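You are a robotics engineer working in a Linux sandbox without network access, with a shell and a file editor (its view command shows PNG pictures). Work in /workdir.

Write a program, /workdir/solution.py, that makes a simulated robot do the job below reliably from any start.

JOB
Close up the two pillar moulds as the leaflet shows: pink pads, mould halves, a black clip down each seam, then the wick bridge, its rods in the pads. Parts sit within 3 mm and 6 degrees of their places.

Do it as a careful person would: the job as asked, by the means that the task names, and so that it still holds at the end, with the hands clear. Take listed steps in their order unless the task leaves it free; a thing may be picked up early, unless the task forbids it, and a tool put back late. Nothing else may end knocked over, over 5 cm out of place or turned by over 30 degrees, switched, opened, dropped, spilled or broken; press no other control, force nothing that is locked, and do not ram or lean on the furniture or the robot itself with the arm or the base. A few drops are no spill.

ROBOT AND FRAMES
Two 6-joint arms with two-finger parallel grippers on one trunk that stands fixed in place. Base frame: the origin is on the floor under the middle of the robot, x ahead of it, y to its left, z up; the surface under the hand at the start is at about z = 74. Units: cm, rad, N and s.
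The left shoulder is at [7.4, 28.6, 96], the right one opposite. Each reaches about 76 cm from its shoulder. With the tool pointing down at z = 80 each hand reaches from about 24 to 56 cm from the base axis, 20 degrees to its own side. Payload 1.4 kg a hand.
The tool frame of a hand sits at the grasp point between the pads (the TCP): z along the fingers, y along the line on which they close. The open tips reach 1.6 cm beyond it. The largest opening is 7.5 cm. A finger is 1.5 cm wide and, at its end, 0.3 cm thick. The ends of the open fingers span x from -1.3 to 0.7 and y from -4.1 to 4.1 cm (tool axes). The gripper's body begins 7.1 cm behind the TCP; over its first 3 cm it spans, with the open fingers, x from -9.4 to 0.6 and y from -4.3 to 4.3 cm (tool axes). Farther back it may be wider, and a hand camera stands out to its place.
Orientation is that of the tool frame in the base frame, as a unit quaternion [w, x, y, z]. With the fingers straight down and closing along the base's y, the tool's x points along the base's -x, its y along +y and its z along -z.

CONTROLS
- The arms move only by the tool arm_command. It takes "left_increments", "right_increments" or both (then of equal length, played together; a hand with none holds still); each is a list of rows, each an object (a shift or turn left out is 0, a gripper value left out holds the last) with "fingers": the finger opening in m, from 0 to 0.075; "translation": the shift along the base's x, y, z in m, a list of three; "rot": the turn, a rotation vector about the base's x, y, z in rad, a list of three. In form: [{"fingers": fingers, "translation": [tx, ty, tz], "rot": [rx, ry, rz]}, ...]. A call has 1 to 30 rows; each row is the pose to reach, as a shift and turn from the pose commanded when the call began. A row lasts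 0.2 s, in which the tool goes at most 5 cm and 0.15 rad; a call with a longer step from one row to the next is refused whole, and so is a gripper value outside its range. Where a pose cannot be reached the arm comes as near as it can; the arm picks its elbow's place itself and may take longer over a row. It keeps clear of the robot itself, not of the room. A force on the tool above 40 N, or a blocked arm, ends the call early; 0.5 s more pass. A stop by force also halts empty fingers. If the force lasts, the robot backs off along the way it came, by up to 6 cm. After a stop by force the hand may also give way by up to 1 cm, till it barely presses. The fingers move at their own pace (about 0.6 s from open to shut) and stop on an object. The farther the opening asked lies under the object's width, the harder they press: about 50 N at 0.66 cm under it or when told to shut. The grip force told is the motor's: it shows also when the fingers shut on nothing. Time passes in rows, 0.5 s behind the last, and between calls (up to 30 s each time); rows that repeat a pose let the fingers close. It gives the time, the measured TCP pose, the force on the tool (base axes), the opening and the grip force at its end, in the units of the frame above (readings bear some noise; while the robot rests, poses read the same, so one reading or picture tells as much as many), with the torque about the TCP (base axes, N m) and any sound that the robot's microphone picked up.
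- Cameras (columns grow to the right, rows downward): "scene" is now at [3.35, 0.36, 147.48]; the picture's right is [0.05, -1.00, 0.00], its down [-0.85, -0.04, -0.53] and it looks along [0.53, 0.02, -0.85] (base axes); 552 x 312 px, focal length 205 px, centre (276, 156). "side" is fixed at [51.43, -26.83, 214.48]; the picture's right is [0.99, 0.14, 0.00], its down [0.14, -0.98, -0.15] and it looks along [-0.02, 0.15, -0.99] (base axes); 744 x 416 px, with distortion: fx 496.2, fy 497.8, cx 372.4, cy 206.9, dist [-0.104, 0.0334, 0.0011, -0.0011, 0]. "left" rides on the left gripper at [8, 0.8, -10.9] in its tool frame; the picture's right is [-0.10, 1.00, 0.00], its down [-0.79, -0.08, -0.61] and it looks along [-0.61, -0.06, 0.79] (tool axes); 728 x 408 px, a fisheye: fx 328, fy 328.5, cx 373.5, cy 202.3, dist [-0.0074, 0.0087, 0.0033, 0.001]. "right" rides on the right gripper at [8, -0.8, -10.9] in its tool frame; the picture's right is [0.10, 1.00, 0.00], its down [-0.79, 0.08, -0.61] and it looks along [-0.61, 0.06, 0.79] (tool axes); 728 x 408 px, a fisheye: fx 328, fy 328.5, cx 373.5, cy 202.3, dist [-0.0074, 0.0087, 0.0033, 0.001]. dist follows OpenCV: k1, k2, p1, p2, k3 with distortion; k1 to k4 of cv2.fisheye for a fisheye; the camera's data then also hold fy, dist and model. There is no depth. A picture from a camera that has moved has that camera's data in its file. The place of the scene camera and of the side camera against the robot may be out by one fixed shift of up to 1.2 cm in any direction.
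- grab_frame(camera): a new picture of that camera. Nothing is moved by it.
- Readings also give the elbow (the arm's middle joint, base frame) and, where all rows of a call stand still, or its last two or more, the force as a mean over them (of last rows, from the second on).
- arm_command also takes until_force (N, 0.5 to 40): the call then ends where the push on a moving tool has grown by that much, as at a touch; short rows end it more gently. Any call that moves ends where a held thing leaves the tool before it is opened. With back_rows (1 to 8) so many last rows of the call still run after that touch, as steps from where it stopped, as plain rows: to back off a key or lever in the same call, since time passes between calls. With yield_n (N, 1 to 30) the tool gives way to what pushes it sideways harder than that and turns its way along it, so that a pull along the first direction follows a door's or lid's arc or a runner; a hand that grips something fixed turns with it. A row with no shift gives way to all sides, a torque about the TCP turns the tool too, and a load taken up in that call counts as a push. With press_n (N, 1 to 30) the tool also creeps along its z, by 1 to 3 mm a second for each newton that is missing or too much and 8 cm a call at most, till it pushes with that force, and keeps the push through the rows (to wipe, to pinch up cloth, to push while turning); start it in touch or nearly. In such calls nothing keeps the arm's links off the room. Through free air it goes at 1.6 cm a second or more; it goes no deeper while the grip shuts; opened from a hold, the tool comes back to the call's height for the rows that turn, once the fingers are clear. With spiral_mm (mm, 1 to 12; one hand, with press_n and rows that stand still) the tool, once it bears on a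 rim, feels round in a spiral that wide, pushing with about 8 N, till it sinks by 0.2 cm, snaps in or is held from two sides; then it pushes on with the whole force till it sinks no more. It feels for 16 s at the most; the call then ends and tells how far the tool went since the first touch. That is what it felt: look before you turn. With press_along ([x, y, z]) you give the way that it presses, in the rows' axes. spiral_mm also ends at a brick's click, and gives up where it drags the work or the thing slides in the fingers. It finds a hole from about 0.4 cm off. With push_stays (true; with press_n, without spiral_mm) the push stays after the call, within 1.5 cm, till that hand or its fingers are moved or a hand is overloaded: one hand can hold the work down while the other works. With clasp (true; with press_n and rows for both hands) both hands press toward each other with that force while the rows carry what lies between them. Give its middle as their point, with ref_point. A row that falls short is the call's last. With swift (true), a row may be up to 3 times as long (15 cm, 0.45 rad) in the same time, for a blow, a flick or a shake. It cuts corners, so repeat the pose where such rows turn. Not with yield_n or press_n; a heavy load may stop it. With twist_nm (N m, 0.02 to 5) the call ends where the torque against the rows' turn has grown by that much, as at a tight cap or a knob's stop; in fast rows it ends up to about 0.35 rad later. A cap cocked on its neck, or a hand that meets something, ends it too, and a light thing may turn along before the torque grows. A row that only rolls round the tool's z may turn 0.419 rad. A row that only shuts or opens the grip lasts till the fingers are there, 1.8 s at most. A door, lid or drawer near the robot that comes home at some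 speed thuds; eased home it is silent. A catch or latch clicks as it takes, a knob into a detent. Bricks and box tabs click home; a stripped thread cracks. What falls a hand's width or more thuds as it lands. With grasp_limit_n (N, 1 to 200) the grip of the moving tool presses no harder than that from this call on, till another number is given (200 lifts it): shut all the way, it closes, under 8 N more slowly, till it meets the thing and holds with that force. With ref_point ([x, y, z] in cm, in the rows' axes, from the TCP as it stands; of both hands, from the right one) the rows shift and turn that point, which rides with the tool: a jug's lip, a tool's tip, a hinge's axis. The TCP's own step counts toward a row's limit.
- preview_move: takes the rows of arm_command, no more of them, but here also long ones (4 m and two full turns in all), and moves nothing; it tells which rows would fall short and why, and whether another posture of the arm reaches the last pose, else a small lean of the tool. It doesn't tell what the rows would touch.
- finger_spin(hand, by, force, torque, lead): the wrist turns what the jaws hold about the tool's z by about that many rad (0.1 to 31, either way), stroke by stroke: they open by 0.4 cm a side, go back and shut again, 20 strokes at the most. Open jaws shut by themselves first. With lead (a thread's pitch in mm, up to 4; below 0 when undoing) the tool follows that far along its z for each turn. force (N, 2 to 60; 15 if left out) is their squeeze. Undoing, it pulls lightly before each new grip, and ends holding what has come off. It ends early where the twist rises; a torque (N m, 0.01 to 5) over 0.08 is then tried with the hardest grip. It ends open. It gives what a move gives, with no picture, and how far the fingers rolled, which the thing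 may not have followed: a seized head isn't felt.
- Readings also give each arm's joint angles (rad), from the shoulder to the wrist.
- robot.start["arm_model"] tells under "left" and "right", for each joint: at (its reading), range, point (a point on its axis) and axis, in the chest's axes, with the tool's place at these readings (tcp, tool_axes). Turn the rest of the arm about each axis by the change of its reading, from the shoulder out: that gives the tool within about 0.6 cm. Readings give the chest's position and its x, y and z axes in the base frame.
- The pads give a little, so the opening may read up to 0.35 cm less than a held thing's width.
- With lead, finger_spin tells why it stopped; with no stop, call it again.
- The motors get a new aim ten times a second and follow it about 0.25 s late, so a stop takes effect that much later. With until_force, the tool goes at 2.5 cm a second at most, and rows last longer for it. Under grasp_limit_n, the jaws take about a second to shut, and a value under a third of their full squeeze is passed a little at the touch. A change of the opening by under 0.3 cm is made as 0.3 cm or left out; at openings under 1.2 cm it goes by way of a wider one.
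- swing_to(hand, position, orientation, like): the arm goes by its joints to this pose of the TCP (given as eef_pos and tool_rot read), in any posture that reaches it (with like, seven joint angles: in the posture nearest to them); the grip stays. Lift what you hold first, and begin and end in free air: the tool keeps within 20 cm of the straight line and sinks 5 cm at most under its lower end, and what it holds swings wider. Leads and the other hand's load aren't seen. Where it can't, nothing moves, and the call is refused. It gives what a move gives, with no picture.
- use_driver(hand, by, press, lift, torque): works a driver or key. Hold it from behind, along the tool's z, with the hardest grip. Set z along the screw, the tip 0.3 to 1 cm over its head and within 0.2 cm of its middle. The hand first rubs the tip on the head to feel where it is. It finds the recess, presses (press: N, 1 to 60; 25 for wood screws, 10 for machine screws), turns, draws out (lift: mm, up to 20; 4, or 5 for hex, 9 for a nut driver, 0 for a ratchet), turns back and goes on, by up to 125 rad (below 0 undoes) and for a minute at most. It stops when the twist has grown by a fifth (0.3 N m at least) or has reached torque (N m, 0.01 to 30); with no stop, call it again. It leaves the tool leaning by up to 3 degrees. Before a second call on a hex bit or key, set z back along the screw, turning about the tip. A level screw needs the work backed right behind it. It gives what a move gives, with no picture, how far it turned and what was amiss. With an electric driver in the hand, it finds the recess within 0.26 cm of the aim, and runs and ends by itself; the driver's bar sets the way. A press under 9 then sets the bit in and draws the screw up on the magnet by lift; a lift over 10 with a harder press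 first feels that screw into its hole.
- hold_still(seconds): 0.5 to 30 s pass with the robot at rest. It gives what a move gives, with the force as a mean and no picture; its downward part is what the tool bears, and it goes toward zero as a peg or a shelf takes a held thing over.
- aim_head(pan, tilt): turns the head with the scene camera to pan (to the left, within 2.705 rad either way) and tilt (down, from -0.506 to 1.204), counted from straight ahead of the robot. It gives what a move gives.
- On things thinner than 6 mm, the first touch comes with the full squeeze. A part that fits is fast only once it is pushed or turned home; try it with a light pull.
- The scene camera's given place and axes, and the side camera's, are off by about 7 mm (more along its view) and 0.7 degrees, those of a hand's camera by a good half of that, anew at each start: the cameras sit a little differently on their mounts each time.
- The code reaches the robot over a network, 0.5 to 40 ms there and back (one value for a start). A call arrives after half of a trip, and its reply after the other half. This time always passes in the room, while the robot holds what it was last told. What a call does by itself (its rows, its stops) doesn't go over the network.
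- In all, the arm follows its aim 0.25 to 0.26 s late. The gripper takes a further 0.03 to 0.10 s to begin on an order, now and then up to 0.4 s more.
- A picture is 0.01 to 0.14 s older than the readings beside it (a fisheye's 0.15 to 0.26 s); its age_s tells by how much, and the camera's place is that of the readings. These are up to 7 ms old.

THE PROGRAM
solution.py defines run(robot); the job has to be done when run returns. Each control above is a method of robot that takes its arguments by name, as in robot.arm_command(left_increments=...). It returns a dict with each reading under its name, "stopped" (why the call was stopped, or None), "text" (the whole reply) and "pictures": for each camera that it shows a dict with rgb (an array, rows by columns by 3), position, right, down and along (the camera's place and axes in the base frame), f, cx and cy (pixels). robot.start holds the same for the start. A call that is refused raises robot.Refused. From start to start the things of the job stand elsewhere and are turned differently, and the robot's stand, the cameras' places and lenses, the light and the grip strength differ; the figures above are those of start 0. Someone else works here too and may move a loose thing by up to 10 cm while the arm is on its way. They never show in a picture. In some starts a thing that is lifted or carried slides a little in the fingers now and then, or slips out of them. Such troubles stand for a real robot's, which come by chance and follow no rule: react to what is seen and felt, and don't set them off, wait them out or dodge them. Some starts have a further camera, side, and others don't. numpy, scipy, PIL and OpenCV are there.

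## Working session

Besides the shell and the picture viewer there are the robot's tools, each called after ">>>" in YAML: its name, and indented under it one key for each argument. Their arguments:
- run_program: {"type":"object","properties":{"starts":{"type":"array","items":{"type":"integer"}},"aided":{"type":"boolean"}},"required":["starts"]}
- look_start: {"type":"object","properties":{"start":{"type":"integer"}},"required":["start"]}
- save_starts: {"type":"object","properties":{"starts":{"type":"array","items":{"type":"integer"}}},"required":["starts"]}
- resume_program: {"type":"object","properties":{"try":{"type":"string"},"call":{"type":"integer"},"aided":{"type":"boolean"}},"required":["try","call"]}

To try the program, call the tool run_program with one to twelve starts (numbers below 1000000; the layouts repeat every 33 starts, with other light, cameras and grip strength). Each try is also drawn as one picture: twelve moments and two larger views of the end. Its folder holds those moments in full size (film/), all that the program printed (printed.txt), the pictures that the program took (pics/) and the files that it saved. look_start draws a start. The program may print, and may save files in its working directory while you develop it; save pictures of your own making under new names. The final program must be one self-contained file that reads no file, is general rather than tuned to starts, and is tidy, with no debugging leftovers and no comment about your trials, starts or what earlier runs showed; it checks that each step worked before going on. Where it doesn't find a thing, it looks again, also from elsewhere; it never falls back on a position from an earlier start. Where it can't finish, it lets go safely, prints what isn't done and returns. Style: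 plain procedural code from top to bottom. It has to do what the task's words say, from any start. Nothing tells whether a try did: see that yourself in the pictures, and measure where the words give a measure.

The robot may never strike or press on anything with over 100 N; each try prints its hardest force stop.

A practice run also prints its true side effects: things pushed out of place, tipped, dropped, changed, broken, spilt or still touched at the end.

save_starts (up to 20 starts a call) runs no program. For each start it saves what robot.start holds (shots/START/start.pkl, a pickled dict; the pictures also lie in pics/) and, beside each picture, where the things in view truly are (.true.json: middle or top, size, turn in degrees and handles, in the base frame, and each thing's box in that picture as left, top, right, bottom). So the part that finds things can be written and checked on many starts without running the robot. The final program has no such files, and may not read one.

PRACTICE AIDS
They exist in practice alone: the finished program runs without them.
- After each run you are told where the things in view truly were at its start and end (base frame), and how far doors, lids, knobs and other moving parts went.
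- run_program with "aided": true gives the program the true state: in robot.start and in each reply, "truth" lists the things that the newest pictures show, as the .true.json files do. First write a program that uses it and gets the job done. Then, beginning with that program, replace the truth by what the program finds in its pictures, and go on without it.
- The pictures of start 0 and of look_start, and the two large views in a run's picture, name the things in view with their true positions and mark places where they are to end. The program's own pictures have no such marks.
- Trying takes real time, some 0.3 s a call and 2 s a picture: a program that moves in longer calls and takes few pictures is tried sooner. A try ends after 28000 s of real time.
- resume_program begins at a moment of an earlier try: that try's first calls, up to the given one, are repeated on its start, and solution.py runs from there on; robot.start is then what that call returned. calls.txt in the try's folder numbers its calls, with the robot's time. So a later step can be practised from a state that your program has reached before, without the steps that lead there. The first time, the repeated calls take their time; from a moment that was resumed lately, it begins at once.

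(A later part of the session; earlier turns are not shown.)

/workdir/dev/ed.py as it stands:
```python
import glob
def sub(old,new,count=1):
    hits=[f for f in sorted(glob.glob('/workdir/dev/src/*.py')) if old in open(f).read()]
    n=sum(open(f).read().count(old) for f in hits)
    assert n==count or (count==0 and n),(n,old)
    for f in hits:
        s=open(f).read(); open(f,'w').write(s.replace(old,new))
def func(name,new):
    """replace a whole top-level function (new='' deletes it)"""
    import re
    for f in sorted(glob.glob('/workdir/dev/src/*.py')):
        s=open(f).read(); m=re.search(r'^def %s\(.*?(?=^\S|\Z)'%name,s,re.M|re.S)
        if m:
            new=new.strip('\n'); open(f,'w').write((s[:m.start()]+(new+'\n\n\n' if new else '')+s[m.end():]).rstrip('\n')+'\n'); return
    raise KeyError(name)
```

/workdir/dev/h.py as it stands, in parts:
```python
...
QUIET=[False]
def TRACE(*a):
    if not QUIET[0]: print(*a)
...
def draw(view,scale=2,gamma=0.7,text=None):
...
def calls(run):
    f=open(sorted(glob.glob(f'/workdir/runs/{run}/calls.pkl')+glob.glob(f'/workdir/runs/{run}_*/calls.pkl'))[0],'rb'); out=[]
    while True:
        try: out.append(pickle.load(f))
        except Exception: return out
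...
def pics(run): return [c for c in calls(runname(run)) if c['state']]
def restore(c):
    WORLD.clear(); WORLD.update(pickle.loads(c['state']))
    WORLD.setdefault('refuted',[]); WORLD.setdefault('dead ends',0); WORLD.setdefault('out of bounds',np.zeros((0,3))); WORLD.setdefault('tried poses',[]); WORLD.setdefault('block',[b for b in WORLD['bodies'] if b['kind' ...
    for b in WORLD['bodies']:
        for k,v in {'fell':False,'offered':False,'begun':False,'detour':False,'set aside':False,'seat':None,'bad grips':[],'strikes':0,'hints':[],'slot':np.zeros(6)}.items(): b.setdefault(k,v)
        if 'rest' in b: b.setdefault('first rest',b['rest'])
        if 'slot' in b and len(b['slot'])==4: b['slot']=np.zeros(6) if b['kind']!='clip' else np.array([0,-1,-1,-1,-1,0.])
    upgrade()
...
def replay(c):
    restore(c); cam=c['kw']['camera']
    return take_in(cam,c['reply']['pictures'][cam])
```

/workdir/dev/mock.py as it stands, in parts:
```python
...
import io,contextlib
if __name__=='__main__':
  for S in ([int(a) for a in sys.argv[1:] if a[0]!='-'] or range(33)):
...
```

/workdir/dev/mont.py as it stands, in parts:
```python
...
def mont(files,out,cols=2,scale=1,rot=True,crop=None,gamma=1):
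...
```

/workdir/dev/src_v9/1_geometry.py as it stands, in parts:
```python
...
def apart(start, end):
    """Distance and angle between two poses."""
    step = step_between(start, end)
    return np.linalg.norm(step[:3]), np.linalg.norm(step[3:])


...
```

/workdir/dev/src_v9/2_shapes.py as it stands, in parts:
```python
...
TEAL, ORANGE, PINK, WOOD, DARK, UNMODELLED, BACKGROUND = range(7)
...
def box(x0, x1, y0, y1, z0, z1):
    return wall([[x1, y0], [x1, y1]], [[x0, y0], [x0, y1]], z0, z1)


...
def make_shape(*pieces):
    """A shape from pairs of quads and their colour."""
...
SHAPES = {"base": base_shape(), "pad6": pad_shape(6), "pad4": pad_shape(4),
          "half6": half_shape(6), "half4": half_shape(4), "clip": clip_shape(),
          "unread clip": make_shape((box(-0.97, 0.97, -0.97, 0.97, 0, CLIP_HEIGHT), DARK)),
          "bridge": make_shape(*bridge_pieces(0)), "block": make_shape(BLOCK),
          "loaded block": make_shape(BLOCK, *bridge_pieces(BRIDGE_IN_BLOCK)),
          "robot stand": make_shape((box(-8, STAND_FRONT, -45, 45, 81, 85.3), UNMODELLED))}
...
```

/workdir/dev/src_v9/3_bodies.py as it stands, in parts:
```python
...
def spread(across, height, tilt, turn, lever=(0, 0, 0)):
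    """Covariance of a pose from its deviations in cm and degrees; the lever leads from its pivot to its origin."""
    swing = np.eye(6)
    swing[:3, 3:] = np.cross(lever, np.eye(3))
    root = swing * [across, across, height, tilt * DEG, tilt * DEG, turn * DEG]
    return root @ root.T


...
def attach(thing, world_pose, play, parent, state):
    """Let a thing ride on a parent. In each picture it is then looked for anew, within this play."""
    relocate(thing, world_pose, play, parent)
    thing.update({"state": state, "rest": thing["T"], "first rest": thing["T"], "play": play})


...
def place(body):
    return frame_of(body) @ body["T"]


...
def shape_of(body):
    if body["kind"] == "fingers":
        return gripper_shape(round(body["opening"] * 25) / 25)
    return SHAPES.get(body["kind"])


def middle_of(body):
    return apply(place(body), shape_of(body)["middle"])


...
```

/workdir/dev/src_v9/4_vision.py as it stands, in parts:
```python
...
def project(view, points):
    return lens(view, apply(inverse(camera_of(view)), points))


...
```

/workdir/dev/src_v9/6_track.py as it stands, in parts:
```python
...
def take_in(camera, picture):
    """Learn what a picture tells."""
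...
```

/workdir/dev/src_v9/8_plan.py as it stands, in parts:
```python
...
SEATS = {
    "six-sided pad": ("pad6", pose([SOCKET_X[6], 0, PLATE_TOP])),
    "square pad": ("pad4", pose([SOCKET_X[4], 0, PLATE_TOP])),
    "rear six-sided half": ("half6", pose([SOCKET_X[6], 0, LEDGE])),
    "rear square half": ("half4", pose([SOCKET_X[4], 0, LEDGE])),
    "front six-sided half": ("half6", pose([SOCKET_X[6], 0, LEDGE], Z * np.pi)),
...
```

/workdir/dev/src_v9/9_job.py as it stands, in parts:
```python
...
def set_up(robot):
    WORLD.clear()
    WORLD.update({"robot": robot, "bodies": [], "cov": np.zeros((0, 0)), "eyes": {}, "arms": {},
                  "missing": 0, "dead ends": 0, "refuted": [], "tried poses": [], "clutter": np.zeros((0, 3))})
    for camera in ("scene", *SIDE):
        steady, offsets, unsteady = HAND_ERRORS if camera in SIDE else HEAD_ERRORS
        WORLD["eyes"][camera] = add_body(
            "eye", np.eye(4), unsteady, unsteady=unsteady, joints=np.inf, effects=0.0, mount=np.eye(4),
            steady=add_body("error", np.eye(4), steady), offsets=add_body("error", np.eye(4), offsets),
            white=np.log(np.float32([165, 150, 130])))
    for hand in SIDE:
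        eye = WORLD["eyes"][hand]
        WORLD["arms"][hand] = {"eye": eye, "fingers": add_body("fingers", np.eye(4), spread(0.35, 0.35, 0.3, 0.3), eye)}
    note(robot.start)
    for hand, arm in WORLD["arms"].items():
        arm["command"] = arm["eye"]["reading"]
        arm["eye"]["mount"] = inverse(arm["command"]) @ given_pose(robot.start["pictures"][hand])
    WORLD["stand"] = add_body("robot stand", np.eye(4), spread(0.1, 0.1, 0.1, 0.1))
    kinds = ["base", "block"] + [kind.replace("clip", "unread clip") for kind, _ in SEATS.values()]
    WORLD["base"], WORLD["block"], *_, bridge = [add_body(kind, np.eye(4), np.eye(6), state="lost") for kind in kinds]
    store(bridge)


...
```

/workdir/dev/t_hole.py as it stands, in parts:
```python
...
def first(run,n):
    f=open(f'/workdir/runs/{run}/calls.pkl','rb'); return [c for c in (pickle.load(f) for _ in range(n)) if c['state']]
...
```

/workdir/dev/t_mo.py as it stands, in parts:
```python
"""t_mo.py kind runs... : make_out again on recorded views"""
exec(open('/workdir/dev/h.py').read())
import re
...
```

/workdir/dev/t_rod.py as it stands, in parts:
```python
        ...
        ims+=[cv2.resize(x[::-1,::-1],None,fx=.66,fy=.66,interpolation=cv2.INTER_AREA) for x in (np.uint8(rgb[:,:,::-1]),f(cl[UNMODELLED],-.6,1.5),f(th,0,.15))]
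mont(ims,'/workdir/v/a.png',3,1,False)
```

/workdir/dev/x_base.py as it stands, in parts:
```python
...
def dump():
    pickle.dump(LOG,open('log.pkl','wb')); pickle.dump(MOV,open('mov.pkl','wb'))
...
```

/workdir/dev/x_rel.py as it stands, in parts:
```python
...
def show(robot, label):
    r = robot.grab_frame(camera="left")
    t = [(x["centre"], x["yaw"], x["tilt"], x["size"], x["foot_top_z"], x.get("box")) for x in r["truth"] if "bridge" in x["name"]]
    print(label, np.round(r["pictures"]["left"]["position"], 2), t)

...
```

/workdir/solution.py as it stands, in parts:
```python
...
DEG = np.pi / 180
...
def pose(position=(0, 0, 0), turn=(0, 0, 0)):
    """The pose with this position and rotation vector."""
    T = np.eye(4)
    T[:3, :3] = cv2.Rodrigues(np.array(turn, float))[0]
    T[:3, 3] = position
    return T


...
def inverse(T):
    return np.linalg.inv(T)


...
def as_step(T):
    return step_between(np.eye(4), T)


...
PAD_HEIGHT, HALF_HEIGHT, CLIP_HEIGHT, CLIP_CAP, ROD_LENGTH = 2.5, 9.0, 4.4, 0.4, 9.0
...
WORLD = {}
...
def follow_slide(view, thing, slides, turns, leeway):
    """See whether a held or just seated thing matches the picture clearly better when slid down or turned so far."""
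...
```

```bash
cd /workdir/dev && grep -n "TRACE" src/9_job.py | cut -c1-200 && cat > t_seat.py <<'E'
"""t_seat.py RUN...: replays the first picture after each clip is let go"""
exec(open('/workdir/dev/h.py').read())
QUIET[0]=True
import os
def cases(r):
    f=f'/workdir/dev/seat_{r}.pkl'
    if os.path.exists(f): return pickle.load(open(f,'rb'))
    out=[]
    for d in sorted(glob.glob(f'/workdir/runs/{r}_*/calls.pkl')):
        run=d.split('/')[-2]; P=pics(run)
        for i,c in enumerate(P):
            W=pickle.loads(c['state'])
            for b in W['bodies']:
                if b['state']=='seated' and b.get('seat') is None: out.append((run,i,b['number'],b['kind'],c))
    pickle.dump(out,open(f,'wb')); return out
if __name__=='__main__':
  for r in sys.argv[1:]:
    for run,i,n,kind,c in cases(r):
        if kind!='clip': continue
        view=replay(c); t=WORLD['bodies'][n]; top=pose(Z*CLIP_HEIGHT); first=t['first rest']
        e0=as_step(inverse(first@top)@t['T']@top); g0=(t['seen'],t['agrees'],t['creases'])
        follow_slide(view,t,(0,-0.4,-0.8,-1.2,-1.6),(),6)
        e=as_step(inverse(first@top)@t['T']@top)
        print(run,i,'%d %.2f %.2f'%g0,'d %.2f a %.1f'%(np.linalg.norm(e0[:3]),np.linalg.norm(e0[3:])/DEG),'-> %d %.2f d %.2f a %.1f'%(t['seen'],t['agrees'],np.linalg.norm(e[:3]),np.linalg.norm(e[3:])/DEG),e[:3],e[3:]/DEG,flush=True)
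E
export OMP_NUM_THREADS=1; nohup python t_seat.py 013 014 015 016 017 018 > seat_old.txt 2>&1 &
python build.py && cat >> ../solution.py <<'E'
real_attempt = attempt
def attempt(label, step, *arguments):
    if label == "wick bridge":
        raise KeyError("enough")
    try:
        step(*arguments)
    except (Setback, ValueError, WORLD["robot"].Refused) as trouble:
        print(f"{label}: {trouble}"); TRACE("SETBACK", label, trouble)
        if "not to be seen between" in str(trouble) and "clip" in label:
            raise KeyError("enough")
E
sed -n '/^SEATS/,/^def set_up/p' ../solution.py; df -h /workdir | tail -1
```

```text
119:        TRACE("cover", kind, round(cover, 3), thing["seen"], round(match_of(thing), 2), middle_of(thing).round(1), T[:3, 2].round(2))
225:        TRACE("  miss", np.round(offset, 1), (miss[:3] * 10).round(1), (miss[3:] / DEG).round(1))
239:        TRACE("blocked opening", fingers["opening"], opening)
269:    TRACE("closed", fingers["opening"])
361:    TRACE("pressed", wiggle, (miss[:3] * 10).round(1), (miss[3:] / DEG).round(1))
423:    TRACE("seated", thing["kind"], (step_between(seat @ pose(top), thing["T"] @ pose(top)) * np.repeat([10, 1 / DEG], 3)).round(1), thing["seen"], round(thing["agrees"], 2))
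493:        TRACE("set aside", part["kind"], place(part)[:2, 3].round())
500:    TRACE("JOB", name)
540:        TRACE("SETBACK", trouble, traceback.format_exc() if isinstance(trouble, ValueError) else "")
554:    TRACE(look("scene") and "")
2226 lines
SEATS = {
    "six-sided pad": ("pad6", pose([SOCKET_X[6], 0, PLATE_TOP])),
    "square pad": ("pad4", pose([SOCKET_X[4], 0, PLATE_TOP])),
    "rear six-sided half": ("half6", pose([SOCKET_X[6], 0, LEDGE])),
    "rear square half": ("half4", pose([SOCKET_X[4], 0, LEDGE])),
    "front six-sided half": ("half6", pose([SOCKET_X[6], 0, LEDGE], Z * np.pi)),
    "front square half": ("half4", pose([SOCKET_X[4], 0, LEDGE], Z * np.pi)),
    "six-sided mould's inner clip": ("clip", pose([SOCKET_X[6] + CLIP_OUT, 0, MOULD_TOP - CLIP_HEIGHT])),
    "square mould's inner clip": ("clip", pose([SOCKET_X[4] - CLIP_OUT, 0, MOULD_TOP - CLIP_HEIGHT], Z * np.pi)),
    "six-sided mould's outer clip": ("clip", pose([SOCKET_X[6] - CLIP_OUT, 0, MOULD_TOP - CLIP_HEIGHT], Z * np.pi)),
    "square mould's outer clip": ("clip", pose([SOCKET_X[4] + CLIP_OUT, 0, MOULD_TOP - CLIP_HEIGHT])),
    "wick bridge": ("bridge", pose(Z * (MOULD_TOP - ROD_LENGTH)))}


def alike_seats(kind, seat):
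    """The seat in all the turns in which the part is the same."""
    count = {"pad6": 6, "pad4": 4, "bridge": 2}.get(kind, 1)
    return [seat @ pose(turn=Z * 2 * np.pi * turn / count) for turn in range(count)]


# ---------------------------------------------------------------- finding the parts

# Places of the open fingers against a point, in their own axes, from which the hand's camera sees that point.
PEERING_OFFSETS = [(4, 0, -14.3), (14, 0, -12), (20, 0, -6), (10, 0, -20), (22, 0, -20), (8, 19, -18), (8, -19, -18)]


def set_up(robot):
/dev/vda        252G   30G   52G  37% /
```

>>> run_program:
  starts: [135,125,116,129]

```text
start 135: the program ran to its end; ended at 593 s after 402 calls; force stops 0; side effects: none; picture: runs/026_start135/film.png
truly, at the start (base frame, cm): pillar mould base middle [46.4, -20.1, 75.2], turned 88.0 degrees; six-sided floor pad middle [38.9, 11.4, 75.2], turned -44.0 degrees; six-sided mould half middle [46.8, 11.4, 78.5], turned -92.0 degrees; six-sided mould half middle [50.6, 31.8, 78.5], turned -163.0 degrees; square floor pad middle [28.7, -24.1, 75.2], turned -49.0 degrees; square mould half middle [63.7, -53.9, 78.5], turned 105.0 degrees; square mould half middle [61.8, -41.0, 78.5], turned -154.0 degrees; seam clip middle [36.7, -12.9, 76.2], turned 108.0 degrees; seam clip middle [47.8, -39.5, 76.2], turned 143.0 degrees; seam clip middle [37.3, -42.0, 76.2], turned 75.0 degrees; seam clip middle [38.8, -49.7, 76.2], turned -104.0 degrees; wick bridge middle [46.3, 24.5, 79.7], turned 0.0 degrees; rod block middle [46.3, 24.4, 76.0], turned 0.0 degrees
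truly, at the end (base frame, cm): pillar mould base middle [46.4, -20.1, 75.2], turned 88.0 degrees; six-sided floor pad middle [46.1, -26.9, 76.2], turned -32.0 degrees; six-sided mould half middle [44.9, -26.9, 80.1], turned 88.0 degrees; six-sided mould half middle [47.4, -27.0, 80.1], turned -92.0 degrees; square floor pad middle [46.6, -13.4, 76.2], turned -2.0 degrees; square mould half middle [48.3, -13.4, 80.1], turned -92.0 degrees; square mould half middle [45.0, -13.3, 80.1], turned 88.0 degrees; seam clip middle [46.4, -22.2, 82.8], turned 88.0 degrees; seam clip middle [46.5, -18.2, 82.8], turned -92.0 degrees; seam clip middle [46.8, -8.6, 82.8], turned 87.0 degrees; seam clip middle [46.0, -31.7, 82.8], turned -92.0 degrees; wick bridge middle [46.3, 24.5, 79.7], turned 0.0 degrees; leaflet middle [72.4, -9.4, 87.3], turned -98.0 degrees; rod block middle [46.3, 24.4, 76.0], turned 0.0 degrees
six-sided mould's inner clip: it doesn't sit right
Traceback (most recent call last):
  File "solution.py", line 2223, in run
    real_run(Spy(robot))
    ~~~~~~~~^^^^^^^^^^^^
  File "solution.py", line 2185, in run
    attempt(name, work_on, name)
    ~~~~~~~^^^^^^^^^^^^^^^^^^^^^
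  File "solution.py", line 2230, in attempt
    raise KeyError("enough")
KeyError: 'enough'

start 125: the program ran to its end; ended at 524 s after 343 calls; force stops 0; side effects: none; picture: runs/026_start125/film.png
truly, at the start (base frame, cm): pillar mould base middle [34.1, 4.2, 75.2], turned -81.0 degrees; six-sided floor pad middle [37.9, 26.6, 75.2], turned 83.0 degrees; six-sided mould half middle [52.2, -0.1, 78.5], turned 124.0 degrees; six-sided mould half middle [50.6, 20.4, 78.5], turned 45.0 degrees; square floor pad middle [59.8, -11.5, 75.2], turned -65.0 degrees; square mould half middle [39.2, -19.4, 78.5], turned -27.0 degrees; square mould half middle [41.3, -33.4, 78.5], turned 109.0 degrees; seam clip middle [27.3, -31.7, 76.2], turned -159.0 degrees; seam clip middle [49.9, -10.3, 76.2], turned -13.0 degrees; seam clip middle [48.7, -29.0, 76.2], turned -75.0 degrees; seam clip middle [30.2, -40.7, 76.2], turned -105.0 degrees; wick bridge middle [50.2, 38.1, 79.7], turned 31.0 degrees
truly, at the end (base frame, cm): pillar mould base middle [34.1, 4.2, 75.2], turned -81.0 degrees; six-sided floor pad middle [33.1, 10.9, 76.2], turned 99.0 degrees; six-sided mould half middle [31.9, 10.7, 80.1], turned 99.0 degrees; six-sided mould half middle [34.3, 11.1, 80.1], turned -81.0 degrees; square floor pad middle [35.2, -2.5, 76.2], turned -81.0 degrees; square mould half middle [36.8, -2.3, 80.1], turned -81.0 degrees; square mould half middle [33.6, -2.8, 80.1], turned 99.0 degrees; seam clip middle [32.5, 15.6, 82.8], turned 99.0 degrees; seam clip middle [33.9, 6.2, 82.8], turned -81.0 degrees; seam clip middle [34.5, 2.2, 82.8], turned 99.0 degrees; seam clip middle [36.0, -7.2, 82.8], turned -80.0 degrees; wick bridge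 middle [50.2, 38.1, 79.7], turned 31.0 degrees; rod block middle [50.3, 38.0, 76.0], turned 31.0 degrees; leaflet middle [79.4, 3.0, 87.3], turned -94.0 degrees
Traceback (most recent call last):
  File "solution.py", line 2223, in run
    real_run(Spy(robot))
    ~~~~~~~~^^^^^^^^^^^^
  File "solution.py", line 2185, in run
    attempt(name, work_on, name)
    ~~~~~~~^^^^^^^^^^^^^^^^^^^^^
  File "solution.py", line 2230, in attempt
    raise KeyError("enough")
KeyError: 'enough'

start 116: the program ran to its end; ended at 529 s after 356 calls; force stops 0; side effects: none; picture: runs/026_start116/film.png
truly, at the start (base frame, cm): pillar mould base middle [44.9, -4.1, 75.2], turned 1.0 degrees; six-sided floor pad middle [53.4, 15.7, 75.2], turned -11.0 degrees; six-sided mould half middle [65.8, 8.4, 78.5], turned -70.0 degrees; six-sided mould half middle [53.4, 24.3, 78.5], turned 162.0 degrees; square floor pad middle [67.0, -19.9, 75.2], turned 157.0 degrees; square mould half middle [47.5, -27.3, 78.5], turned 110.0 degrees; square mould half middle [36.4, -38.3, 78.5], turned 143.0 degrees; seam clip middle [53.2, -25.8, 76.2], turned 89.0 degrees; seam clip middle [63.2, -28.8, 76.2], turned -25.0 degrees; seam clip middle [48.1, -13.5, 76.2], turned -69.0 degrees; seam clip middle [32.7, -27.8, 76.2], turned 85.0 degrees; wick bridge middle [51.7, 44.9, 79.7], turned 28.0 degrees; rod block middle [51.7, 44.8, 76.0], turned 28.0 degrees
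truly, at the end (base frame, cm): pillar mould base middle [44.9, -4.1, 75.2], turned 1.0 degrees; six-sided floor pad middle [38.1, -4.2, 76.2], turned 61.0 degrees; six-sided mould half middle [38.1, -3.0, 80.1], turned 1.0 degrees; six-sided mould half middle [38.1, -5.4, 80.1], turned -179.0 degrees; square floor pad middle [51.8, -4.0, 76.2], turned -179.0 degrees; square mould half middle [51.8, -2.4, 80.1], turned 1.0 degrees; square mould half middle [51.8, -5.7, 80.1], turned -179.0 degrees; seam clip middle [56.6, -3.9, 82.8], turned 2.0 degrees; seam clip middle [33.4, -4.2, 82.8], turned -179.0 degrees; seam clip middle [42.9, -4.2, 82.8], turned 0.0 degrees; seam clip middle [47.1, -4.1, 82.8], turned -179.0 degrees; wick bridge middle [51.7, 44.9, 79.7], turned 28.0 degrees; leaflet middle [85.5, 2.2, 87.3], turned -89.0 degrees; yellow square pillar middle [84.0, -29.0, 77.6], turned -39.0 degrees; rod block middle [51.7, 44.8, 76.0], turned 28.0 degrees; cream square pillar middle [91.5, -26.0, 77.6], turned -90.0 degrees
Traceback (most recent call last):
  File "solution.py", line 2223, in run
    real_run(Spy(robot))
    ~~~~~~~~^^^^^^^^^^^^
  File "solution.py", line 2185, in run
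    attempt(name, work_on, name)
    ~~~~~~~^^^^^^^^^^^^^^^^^^^^^
  File "solution.py", line 2230, in attempt
    raise KeyError("enough")
KeyError: 'enough'

start 129: the program ran to its end; ended at 488 s after 335 calls; force stops 0; side effects: none; picture: runs/026_start129/film.png
truly, at the start (base frame, cm): pillar mould base middle [36.8, -5.2, 75.2], turned 91.0 degrees; six-sided floor pad middle [35.0, 21.2, 75.2], turned -165.0 degrees; six-sided mould half middle [49.1, -5.9, 78.5], turned -141.0 degrees; six-sided mould half middle [50.2, 12.1, 78.5], turned -134.0 degrees; square floor pad middle [24.4, 1.1, 75.2], turned 116.0 degrees; square mould half middle [32.0, -34.5, 78.5], turned 93.0 degrees; square mould half middle [54.7, -21.3, 78.5], turned -85.0 degrees; seam clip middle [22.1, -28.0, 76.2], turned 73.0 degrees; seam clip middle [34.2, -22.3, 76.2], turned 115.0 degrees; seam clip middle [23.3, -12.1, 76.2], turned 166.0 degrees; seam clip middle [41.6, -41.8, 76.2], turned 106.0 degrees; wick bridge middle [47.3, 31.2, 79.7], turned 6.0 degrees; rod block middle [47.3, 31.1, 76.0], turned 6.0 degrees; leaflet middle [74.1, 5.7, 87.3], turned -85.0 degrees
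truly, at the end (base frame, cm): pillar mould base middle [36.8, -5.2, 75.2], turned 91.0 degrees; six-sided floor pad middle [36.9, -12.0, 76.2], turned 91.0 degrees; six-sided mould half middle [35.7, -12.0, 80.1], turned 91.0 degrees; six-sided mould half middle [38.2, -12.0, 80.1], turned -89.0 degrees; square floor pad middle [36.7, 1.6, 76.2], turned -179.0 degrees; square mould half middle [38.3, 1.6, 80.1], turned -89.0 degrees; square mould half middle [35.1, 1.5, 80.1], turned 91.0 degrees; seam clip middle [37.0, -16.8, 82.8], turned -89.0 degrees; seam clip middle [36.8, -3.2, 82.8], turned -90.0 degrees; seam clip middle [36.8, -7.2, 82.8], turned 91.0 degrees; seam clip middle [36.7, 6.3, 82.8], turned 91.0 degrees; wick bridge middle [47.3, 31.2, 79.7], turned 6.0 degrees; rod block middle [47.3, 31.1, 76.0], turned 6.0 degrees; leaflet middle [74.1, 5.7, 87.3], turned -85.0 degrees
Traceback (most recent call last):
  File "solution.py", line 2223, in run
    real_run(Spy(robot))
    ~~~~~~~~^^^^^^^^^^^^
  File "solution.py", line 2185, in run
    attempt(name, work_on, name)
    ~~~~~~~^^^^^^^^^^^^^^^^^^^^^
  File "solution.py", line 2230, in attempt
    raise KeyError("enough")
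KeyError: 'enough'
```

```bash
cd /workdir && cp dev/final_019.py solution.py; grep -H "seated clip" runs/026_*/trace.txt | cut -c6-; grep -A14 -B6 "doesn't sit" runs/026_start135/trace.txt | cut -c1-170; cd dev; wc -l seat_old.txt; python - <<'E'
import numpy as np,re
L=[l for l in open('seat_old.txt') if '->' in l]
A=np.array([[float(x) for x in re.findall(r'-?\d+\.?\d*',l.split(' ',2)[2].replace('->',''))[:9]] for l in L])
print('cols: seen agrees creases d a | seen agrees d a'); print(np.percentile(A,[1,5,25,50,75,95,99],axis=0).round(2))
for l,a in zip(L,A):
    if a[7]>0.24 or a[8]>3.5 or a[1]<0.6 or a[5]!=a[0]: print(l.strip())
E
```

```text
026_start116/trace.txt:[237 p96 t362] seated clip [-0.8 -0.1 -0.2  0.3  1.1 -0.7] 23 0.72
026_start116/trace.txt:[266 p109 t404] seated clip [ 0.  -0.6  0.6 -0.2  0.1  0.8] 46 0.94
026_start116/trace.txt:[317 p130 t478] seated clip [ 0.2  0.5 -0.1  0.  -0.3  0. ] 44 0.95
026_start116/trace.txt:[356 p148 t529] seated clip [ 0.1  0.6  0.8  0.2 -0.5  0.8] 35 0.87
026_start125/trace.txt:[212 p84 t329] seated clip [-0.2  1.3 -0.8  0.1  2.1  0.5] 30 0.9
026_start125/trace.txt:[249 p100 t386] seated clip [-0. -0.  0.  0.  0. -0.] 20 0.46
026_start125/trace.txt:[317 p129 t484] seated clip [ 0.3  1.4 -0.7 -0.1 -1.2 -0.3] 56 0.95
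026_start125/trace.txt:[343 p140 t524] seated clip [ 1.4 -0.  -0.2  0.5  2.2  0.2] 20 0.94
026_start129/trace.txt:[195 p79 t286] seated clip [-0.4  0.1 -0.6  0.   1.1 -0.3] 39 0.93
026_start129/trace.txt:[233 p95 t344] seated clip [-0.6 -0.5 -0.2  0.  -0.9 -0.9] 27 0.96
026_start129/trace.txt:[283 p116 t415] seated clip [-0.2  0.3  0.   0.1 -1.7  0. ] 55 0.8
026_start129/trace.txt:[335 p138 t488] seated clip [-0.  -1.4 -0.2 -0.   1.4  0.4] 44 0.6
026_start135/trace.txt:[266 p106 t410] seated clip [ 2.  -0.3 -1.3 -0.2 11.5  1. ] 24 0.65
026_start135/trace.txt:[300 p121 t454] seated clip [-0.6 -1.3 -0.7  0.3  1.8  0.5] 54 0.85
026_start135/trace.txt:[329 p134 t493] seated clip [-1.1 -0.   0.2 -0.4  0.1  1.2] 36 0.94
026_start135/trace.txt:[365 p150 t540] seated clip [-0.3 -0.9  0.1 -0.1 -1.7 -0.1] 56 0.89
026_start135/trace.txt:[402 p166 t593] seated clip [ 0.5  0.5 -0.   0.1  1.4 -0.1] 36 0.98
[256 p102 t397]   miss [0.  0.  4.4] [-0.3 -0.2 -0.4] [0.2 0.1 0.8]
[258 p103 t400] pressed 0 [ 1.  -0.2 30.7] [-0.2 -0.1  0.1]
[260 p104 t402] pressed 0.0 [-0.5  0.3 11.5] [0.3 0.3 0.3]
[262 p105 t405] pressed 0.0 [ 0.1  0.4 -0.8] [0.1 0.  0.4]
[266 p106 t410] slid clip 0.56 0.69 24 [-6.8 -0.6 -0.5 -0.2 11.5  1. ]
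[266 p106 t410] seated clip [ 2.  -0.3 -1.3 -0.2 11.5  1. ] 24 0.65
[266 p106 t410] SETBACK six-sided mould's inner clip it doesn't sit right
[266 p106 t410] JOB six-sided mould's inner clip
[266 p106 t410] plan clip loose right tilt 4 extra 0.0 cost 2.03 direct 2.03 pick 0.99 seat 1.03 None
[269 p107 t417] stripe 20 [0. 0. 0. 0. 0. 0.] [ 3. -1. -1. -1. -1.  0.]
[269 p107 t417] stripe 22 [ 0.  0. -1.  0.  0.  0.] [ 0.  0. -1.  0.  0.  0.]
[271 p108 t420] stripe 20 [0. 0. 0. 0. 0. 0.] [ 3. -1. -1. -1. -1.  0.]
[271 p108 t420] stripe 22 [ 0.  0. -1.  0.  0.  0.] [ 0.  0. -1.  0.  0.  0.]
[271 p108 t420]   miss [-0.   0.   2.6] [-0.5  0.5 -4. ] [0.7 0.7 0.2]
[273 p109 t422]   miss [-0.  0.  0.] [-1.3  0.4 -1.2] [-0.  -0.1 -0.2]
[274 p109 t424] closed 1.82
[276 p110 t426] slid clip 0.59 0.78 41 [ 4.3  0.2  1.9 -0.5  2.9 -0.1]
[276 p110 t426] stripe 22 [ 0.  0. -1.  0.  0.  0.] [ 0.  0. -1.  0.  0.  0.]
[276 p110 t426] JOB six-sided mould's inner clip
[276 p110 t426] plan clip held right tilt 0 extra 0.0 cost 1.08 direct 1.08 pick 0.0 seat 1.07 None
[278 p111 t428] stripe 22 [ 0.  0. -1.  0.  0.  0.] [ 0.  0. -1.  0.  0.  0.]
199 seat_old.txt
cols: seen agrees creases d a | seen agrees d a
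[[2.00e+00 4.90e-01 3.00e-02 0.00e+00 0.00e+00 2.00e+00 5.20e-01 2.00e-02
  1.00e-01]
 [1.70e+01 5.90e-01 2.00e-01 3.00e-02 2.00e-01 1.79e+01 6.50e-01 3.00e-02
  3.00e-01]
 [2.75e+01 8.10e-01 4.40e-01 7.00e-02 7.00e-01 2.75e+01 8.10e-01 7.00e-02
  7.00e-01]
 [3.80e+01 9.10e-01 5.40e-01 1.00e-01 1.00e+00 3.80e+01 9.10e-01 1.00e-01
  1.10e+00]
 [4.40e+01 9.50e-01 6.40e-01 1.20e-01 1.50e+00 4.40e+01 9.50e-01 1.20e-01
  1.60e+00]
 [5.60e+01 9.80e-01 7.50e-01 1.70e-01 2.21e+00 5.60e+01 9.80e-01 1.70e-01
  2.50e+00]
 [5.60e+01 9.90e-01 8.10e-01 2.20e-01 2.70e+00 5.60e+01 9.90e-01 2.00e-01
  4.53e+00]]
013_start17 104 25 0.48 0.68 d 0.00 a 0.0 -> 20 0.67 d 0.10 a 3.2 [-0.09 -0.05  0.03] [-0.48  1.55 -2.74]
013_start22 128 22 0.49 0.46 d 0.00 a 0.0 -> 22 0.49 d 0.00 a 0.0 [-0. -0.  0.] [-0. -0.  0.]
013_start23 102 25 0.60 0.64 d 0.18 a 1.0 -> 21 0.77 d 0.13 a 12.2 [ 0.13  0.02 -0.  ] [-0.39 12.22 -0.65]
014_start36 132 22 0.67 0.54 d 0.32 a 1.5 -> 22 0.67 d 0.32 a 1.5 [0.3  0.05 0.07] [ 0.72  0.03 -1.3 ]
014_start65 112 4 0.57 0.50 d 0.07 a 0.8 -> 20 0.84 d 0.17 a 3.3 [-0.09 -0.08  0.12] [1.19 3.05 0.36]
015_start1 145 29 0.58 0.25 d 0.18 a 0.5 -> 29 0.58 d 0.18 a 0.5 [ 0.16 -0.08  0.04] [ 0.39  0.28 -0.12]
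015_start73 124 24 0.60 0.56 d 0.23 a 0.2 -> 18 0.75 d 0.20 a 4.5 [ 0.15 -0.08 -0.1 ] [ 0.    4.47 -0.02]
016_start14 119 22 0.52 0.57 d 0.18 a 1.0 -> 22 0.52 d 0.18 a 1.0 [ 0.17 -0.01  0.06] [-0.57  0.23  0.83]
016_start15 136 21 0.50 0.56 d 0.14 a 0.3 -> 21 0.50 d 0.14 a 0.3 [ 0.12 -0.06  0.03] [-0.15  0.28  0.04]
016_start22 127 25 0.59 0.68 d 0.07 a 0.8 -> 25 0.59 d 0.07 a 0.8 [ 0.06 -0.02  0.03] [ 0.73  0.33 -0.18]
016_start33 112 18 0.48 0.56 d 0.00 a 0.0 -> 21 0.62 d 0.20 a 2.6 [-0.16 -0.07  0.1 ] [ 0.36  2.56 -0.13]
016_start9 177 23 0.52 0.51 d 0.16 a 0.7 -> 23 0.52 d 0.16 a 0.7 [ 0.14 -0.07  0.03] [ 0.25  0.28 -0.57]
018_start11 189 17 0.49 0.55 d 0.00 a 0.0 -> 15 0.66 d 0.11 a 1.2 [-0.04 -0.   -0.1 ] [-0.31  1.09 -0.22]
018_start24 95 23 0.52 0.77 d 0.12 a 0.9 -> 19 0.71 d 0.19 a 5.8 [ 0.1  -0.08 -0.14] [ 0.14  5.69 -1.04]
```

```bash
cd /workdir/dev && export OMP_NUM_THREADS=1 && cat > v_seat.py <<'E'
import sys; args=sys.argv[1:]; sys.argv=sys.argv[:1]
exec(open('/workdir/dev/t_seat.py').read())
ims=[]
for a in args:
    r,s,i=a.split(':')
    run,i,n,kind,c=[x for x in cases(r) if x[0]==f'{r}_start{s}' and x[1]==int(i)][0]
    view=replay(c); t=WORLD['bodies'][n]; S=3
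    p=(view['size']-project(view,middle_of(t)))*S; x,y=int(p[0]),int(p[1])
    raw=cv2.resize((255*(view['picture']['rgb'][:,:,::-1]/255.)**0.55).astype(np.uint8),None,fx=S,fy=S,interpolation=cv2.INTER_CUBIC)[::-1,::-1]
    for im in (raw,draw(view,S,0.55)):
        im=im[y-160:y+160,x-150:x+150].copy(); cv2.putText(im,a,(4,16),0,0.5,(0,255,255),1); ims.append(im)
mont(ims,'/workdir/v/a.png',4,1,False)
E
python v_seat.py 026:135:106 026:125:100 013:23:102 018:24:95 014:36:132 016:15:136 026:129:138 013:22:128; sed -n '/^def match_of/,/^def over/p' src/5_search.py
```

```text
def match_of(body):
    return body["agrees"] * body["seen"] / (body["seen"] + 3) + 0.15 * body["creases"]


def try_pose(view, body, T, cov):
    """Fit one body alone, beginning at this pose. Returns how well it then matches the picture, and its pose."""
    body["T"] = T
    for reaches in ((8, 5, 3), (3, 2)):
        marks = visible_marks(view, [rider for rider in WORLD["bodies"] if rides_on(rider, body)])
        fine_fit(view, marks, [body], [T], cov, reaches)
    grade(view, marks, [body])
    return match_of(body), body["T"]


def over(point, body):
```

View /workdir/v/a.png

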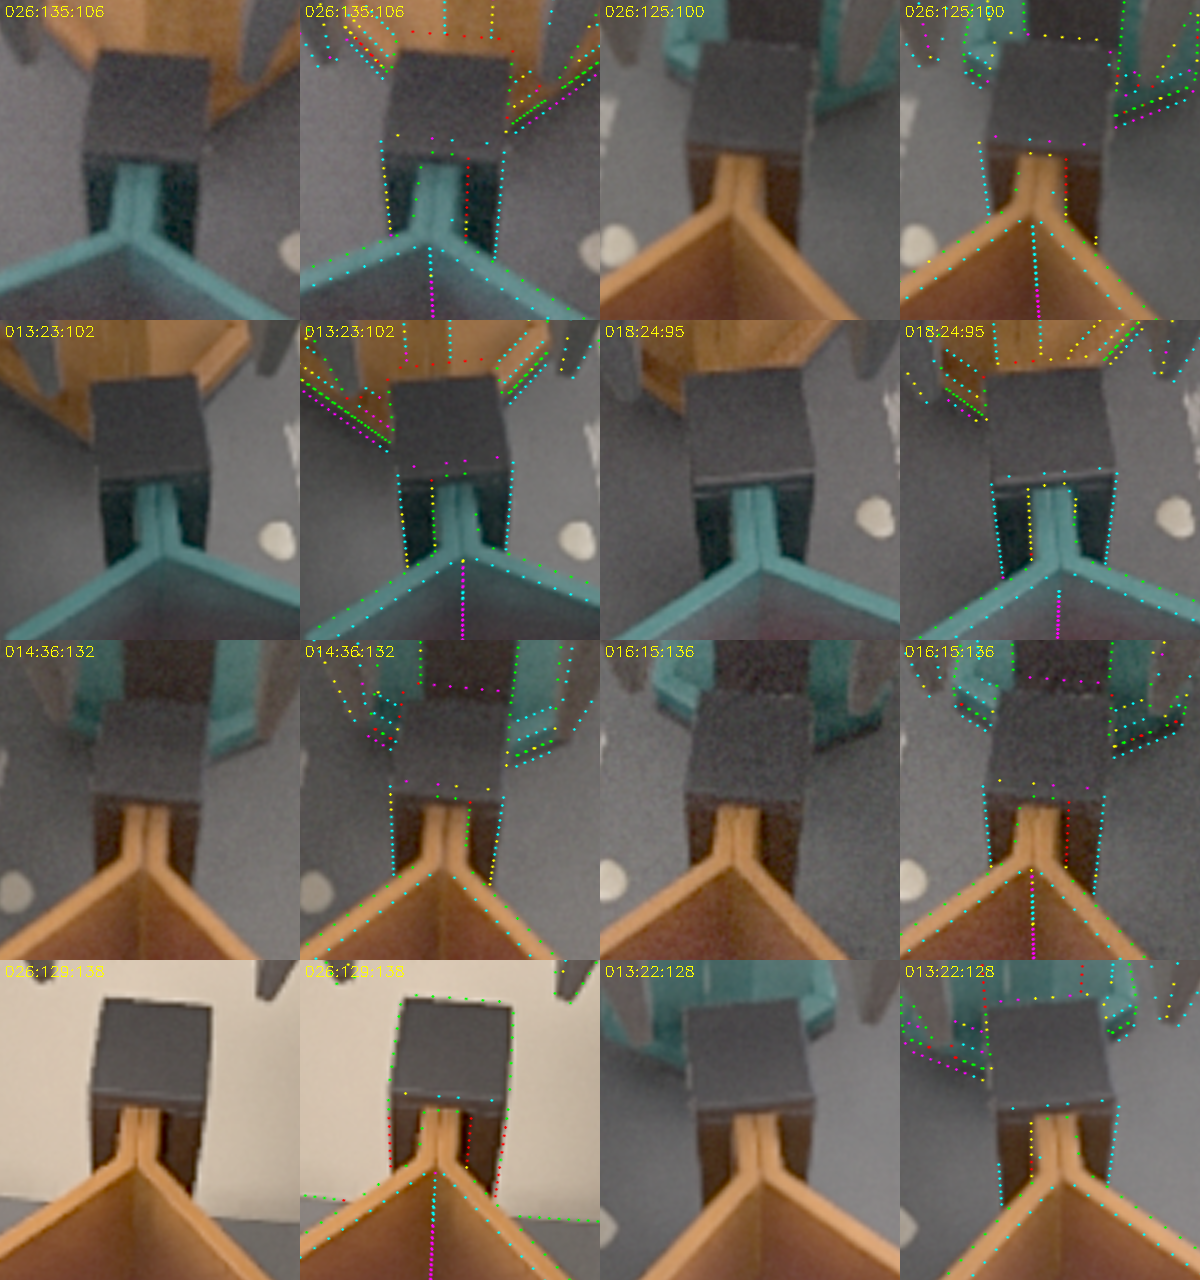

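```bash
cd /workdir/dev && cat ../runs/*/printed.txt | grep -E "sit right|not in its seat" | sed -E 's/.*(pad|half|clip|bridge)/\1/' | sort | uniq -c; sed -n '/^def use/,/^def unseated/p' src/9_job.py; export OMP_NUM_THREADS=1; cat > t_seat2.py <<'E'
import sys; args=sys.argv[1:]; sys.argv=sys.argv[:1]
exec(open('/workdir/dev/t_seat.py').read())
C=[x for r in ('013','014','015','016','017','018','026') for x in cases(r) if x[3]=='clip']
old=shape_of; BOX=make_shape((box(-1,1,-0.94,0.94,0,CLIP_HEIGHT),DARK))
variant=args[0]
def shape_of(body):
    if body['kind']=='clip' and body['state']=='seated' and variant!='old': return BOX if variant=='box' else SHAPES['unread clip']
    return old(body)
R=[]
for run,i,n,kind,c in C:
    view=replay(c); t=WORLD['bodies'][n]; top=pose(Z*CLIP_HEIGHT); first=t['first rest']; keep=dict(t); row=[]
    for lee in (0,1,6):
        t.update(keep)
        if lee: follow_slide(view,t,(0,-0.4,-0.8,-1.2,-1.6),(),lee)
        e=as_step(inverse(first@top)@t['T']@top); row+=[t['seen'],t['agrees'],np.linalg.norm(e[:3]),np.linalg.norm(e[3:])/DEG]
    R.append(row)
    if row[1]<0.6 or max(row[2::4])>0.24 or max(row[3::4])>4: print(run,i,np.array(row))
print(variant,len(R)); print(np.percentile(R,[0,1,5,50,95,99,100],axis=0))
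E
(python t_seat2.py box > s_box.txt 2>&1 &  python t_seat2.py unread > s_unread.txt 2>&1; wait); cat s_box.txt s_unread.txt
```

```text
      2 bridge: it doesn't sit right
      2 bridge: it is not in its seat
      3 clip doesn't sit right
      7 clip: it doesn't sit right
      3 half: it doesn't sit right
def use(hand):
    """Clear the table for this hand."""
    for other in SIDE:
        if other != hand and not (held_by(other) and held_by(other)["offered"]):
            park(other)


def peer_at(point, facing=Z):
    """Take a view with a hand's camera close to a point, if possible from the side that faces this way."""
    turns = [pose(point, Z * heading * DEG) @ pose(turn=-Y * tilt * DEG) @ DOWN @ pose(turn=Z * roll * DEG)
             for heading in range(-90, 91, 30) for tilt in (0, 25, 50, 70) for roll in range(-120, 121, 30)]
    poses = np.array([T @ pose(offset) for T in turns for offset in PEERING_OFFSETS])
    clear = (corners_along(2, poses, 7.5).min(1) > CARRY_LEVEL - 1) & (corners_along(0, poses, 7.5).min(1) > STAND_FRONT + 1)
    clear[clear] = gripper_gaps(poses[clear], obstacles(point), 4) > 2
    choices = []
    for hand in SIDE:
        sight = (poses @ WORLD["eyes"][hand]["mount"])[:, :3, 3] - point
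        worth = np.maximum(0.3 + unit(sight) @ facing, 0.02) / np.linalg.norm(sight, axis=1) / (1 + tried_in_vain(poses))
        worth *= clear & (joints_for(hand, poses)[1] > 0.03)
        choices.append((worth.max(), hand, poses[worth.argmax()]))
    worth, hand, T = max(choices, key=lambda choice: choice[0])
    if worth > 0:
        use(hand)
        WORLD["tried poses"].append(T)
        travel(hand, T, None if held_by(hand) else 7.5)
    return look(hand)


def make_out(thing, spot):
    """Look at a spot from several sides to see whether this lost part is there, and how it lies."""
    kind, bulk, views, matches = thing["kind"], shape_of(thing)["bulk"].mean(0), [], []
    for facing in (Y + 0.6 * Z, -Y + 0.6 * Z, Z):
        view = peer_at(spot, unit(facing))
        views.append({**view, "eye": dict(view["eye"]), "clues": clues_for(view, kind)})
        if thing["state"] != "lost":
            return
    for cover, T in best_covers(views, kind, spot):
        if family(kind) in ("half", "clip") and T[2, 2] < 0:
            T = T @ upended(kind)
        if kind == "bridge" and T[2, 2] > 0.85:     # rods that hang down are mostly hidden
            T = T @ turned_about(np.eye(4), bulk, -X * np.arctan2(T[2, 1], T[2, 2]))
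        on_table = underside(kind, T) < TABLE + 0.3
        T = on_support(kind, T) if on_table else T
        leeway = spread(0.4, 0.08 if on_table else 0.4, 5, 5, -T[:3, :3] @ bulk)
        set_loose(thing, T, leeway)
        matches.append((cover + 0.4 * try_pose(view, thing, T, leeway)[0] ** 4, T, leeway))
        TRACE("cover", kind, round(cover, 3), thing["seen"], round(match_of(thing), 2), middle_of(thing).round(1), T[:3, 2].round(2))
    score, T, leeway = max(matches, key=lambda match: match[0])
    set_loose(thing, try_pose(view, thing, T, leeway / 4)[1], leeway)
    if score < 0.65:
        forget(thing)
    elif kind == "bridge" and np.linalg.norm(apply(T, bulk) - apply(in_block(), bulk)) < 1.5:
        store(thing)
    else:
        thing["fell"] = True
        take_in(next(hand for hand in SIDE if WORLD["eyes"][hand] is view["eye"]), view["picture"])


def look_for(thing):
    """Look for a lost thing with the hands' cameras: where the head saw its colour, where it last was, and all over."""
    all_over = [(22, -30), (42, -35), (62, -25), (42, 0), (22, 0), (22, 30), (42, 35), (62, 25)]
    for spot in filter(in_work_area, thing["hints"] + [middle_of(thing)] + all_over):
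        if thing["state"] == "lost":
            spot = np.r_[spot[:2], TABLE]
            strays = stray_spots(peer_at(spot), thing, spot, 15)
            if strays and thing["state"] == "lost" and thing["kind"] not in ("base", "block"):
                make_out(thing, strays[0])


def unseated(kind):
box 216
[[ 0.    0.61  0.02  0.01  0.    0.61  0.02  0.01  0.    0.61  0.02  0.01]
 [ 1.    0.75  0.03  0.13  1.    0.75  0.03  0.13  1.    0.75  0.03  0.13]
 [ 8.    0.83  0.03  0.3   8.    0.83  0.03  0.3   8.    0.83  0.03  0.3 ]
 [36.5   0.94  0.09  0.96 36.5   0.94  0.09  0.96 36.5   0.94  0.09  0.96]
 [58.    0.98  0.16  1.96 58.    0.98  0.16  1.96 58.    0.98  0.16  1.96]
 [58.    0.99  0.17  2.44 58.    0.99  0.17  2.44 58.    0.99  0.17  2.44]
 [58.    1.    0.18  2.6  58.    1.    0.18  2.6  58.    1.    0.18  2.6 ]]
013_start21 133 [42.    0.79  0.09  0.92 42.    0.79  0.09  0.92 33.    0.91  0.33  1.44]
014_start58 142 [45.    0.85  0.11  1.16 45.    0.85  0.11  1.16 45.    0.98  0.6   4.41]
015_start70 122 [25.    0.91  0.17  1.16 25.    0.91  0.17  1.16 26.    0.97  0.35  2.77]
unread 216
[[ 0.    0.62  0.    0.02  0.    0.62  0.    0.02  0.    0.62  0.    0.02]
 [ 1.    0.66  0.01  0.09  1.    0.66  0.01  0.09  1.    0.67  0.01  0.09]
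 [ 7.    0.75  0.04  0.28  7.    0.75  0.04  0.28  7.    0.75  0.04  0.28]
 [37.    0.91  0.11  0.86 37.    0.91  0.11  0.86 37.    0.91  0.11  0.86]
 [56.    0.97  0.18  1.59 56.    0.97  0.18  1.59 56.    0.97  0.19  1.64]
 [56.    0.99  0.21  1.79 56.    0.99  0.21  1.79 56.    0.99  0.31  2.61]
 [56.    1.    0.23  1.93 56.    1.    0.23  1.93 56.    1.    0.6   4.41]]
```

```bash
cd /workdir/dev && export OMP_NUM_THREADS=1 && python - <<'E'
from ed import *
sub('''          "unread clip": make_shape((box(-0.97, 0.97, -0.97, 0.97, 0, CLIP_HEIGHT), DARK)),
''','''          "unread clip": make_shape((box(-0.97, 0.97, -0.97, 0.97, 0, CLIP_HEIGHT), DARK)),
          "filled clip": make_shape((box(-1, 1, -0.94, 0.94, 0, CLIP_HEIGHT), DARK)),
''')
sub('''    return SHAPES.get(body["kind"])
''','''    if body["kind"] == "clip" and body["state"] == "seated":     # what the seam leaves of its slot looks black
        return SHAPES["filled clip"]
    return SHAPES.get(body["kind"])
''')
E
cat > t_seat3.py <<'E'
import sys; args=sys.argv[1:]; sys.argv=sys.argv[:1]
exec(open('/workdir/dev/t_seat.py').read())
C=[x for r in ('013','014','015','026') for x in cases(r)]
def verdict(view,t):
    follow_slide(view,t,(0,-0.4,-0.8,-1.2,-1.6),(),6); top=pose(shape_of(t)['middle']*[1,1,2])
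    d,a=apart(t['first rest']@top,t['T']@top); return t['seen'],t['agrees'],d,a/DEG
if args[0]=='high':
  for h in (0.6,1.2):
    R=[]
    for run,i,n,kind,c in [x for x in C if x[3]=='clip'][::2]:
        restore(c); t=WORLD['bodies'][n]; t['T']=t['rest']=t['first rest']=pose(-Z*h)@t['rest']; cam=c['kw']['camera']
        R.append(verdict(take_in(cam,c['reply']['pictures'][cam]),t))
    R=np.array(R); caught=(R[:,2]>0.35)|(R[:,3]>6)|((R[:,0]>=12)&(R[:,1]<0.35))
    print('too high by',h,len(R),'caught',caught.mean().round(2)); print(' missed (seen, agrees):',[(int(r[0]),round(float(r[1]),2)) for r in R[~caught]])
else:
    R=[]
    for run,i,n,kind,c in [x for x in C if x[3]=='clip']:
        restore(c)
        if sum(b['kind']=='clip' and b['state']=='seated' for b in WORLD['bodies'])>1: continue
        t=[b for b in WORLD['bodies'] if b['kind'].endswith('clip') and b['state']!='seated'][0]; t['kind']='clip'; cam=c['kw']['camera']
        attach(t,place(WORLD['base'])@SEATS["square mould's inner clip"][1],spread(0.15,0.1,1.5,2,-Z*4.4),WORLD['base'],'seated')
        R.append(verdict(take_in(cam,c['reply']['pictures'][cam]),t))
    print('absent'); print(np.array(R).T)
    for k in ('pad','half','bridge'):
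        R=np.array([verdict(replay(c),WORLD['bodies'][n]) for run,i,n,kind,c in C if kind.startswith(k)])
        print(k,len(R)); print(np.percentile(R,[0,5,50,95,100],axis=0).T)
E
(python t_seat3.py high > s1.txt 2>&1 &  python t_seat3.py absent > s2.txt 2>&1; wait); cat s1.txt s2.txt
```

```text
too high by 0.6 75 caught 0.69
 missed (seen, agrees): [(10, 0.87), (44, 0.86), (0, 0.54), (43, 0.87), (42, 0.83), (12, 0.95), (48, 0.87), (24, 0.94), (44, 0.85), (43, 0.83), (24, 0.92), (48, 0.84), (32, 0.87), (3, 0.7), (13, 0.92), (43, 0.88), (45, 0.89), (11, 0.74), (58, 0.86), (12, 0.82), (44, 0.86), (30, 0.82), (13, 0.79)]
too high by 1.2 75 caught 0.89
 missed (seen, agrees): [(6, 0.56), (0, 0.25), (8, 0.49), (7, 0.45), (3, 0.66), (7, 0.44), (7, 0.44), (8, 0.47)]
absent
[[13.   36.   41.    1.   19.   38.   40.   40.   15.   28.   36.    0.   10.   34.    2.   30.    6.   43.    0.   49.   36.   44.   42.   17.   40.   32.   28.    1.   33.   20.   17.    7.
  50.   40.    1.    1.   40.    2.  ]
 [ 0.36  0.    0.    0.14  0.29  0.    0.02  0.33  0.61  0.14  0.    0.41  0.26  0.    1.    0.27  0.33  0.23  0.09  0.04  0.    0.21  0.02  0.48  0.    0.12  0.12  0.    0.46  0.37  0.23  0.27
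   0.01  0.    0.15  0.85  0.    0.47]
 [ 0.    0.    0.    0.1   0.    0.    0.    0.    1.53  0.    0.    0.06  0.03  0.    0.36  1.44  0.1   0.    0.03  0.    0.    0.41  0.    1.11  0.    0.    0.    0.    1.6   0.    0.    0.01
   0.    0.    0.08  0.2   0.    0.12]
 [ 0.    0.    0.    0.18  0.    0.    0.    0.    4.33  0.    0.    0.22  0.16  0.    0.4   1.95  0.08  0.    0.04  0.    0.    0.35  0.    2.06  0.    0.    0.    0.    1.86  0.    0.    0.16
   0.    0.    0.11  0.48  0.    0.45]]
pad 79
[[ 6.   31.8  44.   55.   55.  ]
 [ 0.8   0.84  0.94  0.98  0.98]
 [ 0.04  0.05  0.09  0.12  0.13]
 [ 0.07  0.16  0.42  0.79  1.05]]
half 151
[[  8.    23.    74.   128.   150.  ]
 [  0.82   0.88   0.95   0.98   0.98]
 [  0.02   0.03   0.06   0.11   0.18]
 [  0.05   0.14   0.38   0.73   0.91]]
bridge 31
[[ 43.    80.   128.   171.5  188.  ]
 [  0.01   0.87   0.94   0.96   0.97]
 [  0.     0.02   0.07   0.13   0.36]
 [  0.     0.23   0.59   0.85   2.43]]
```

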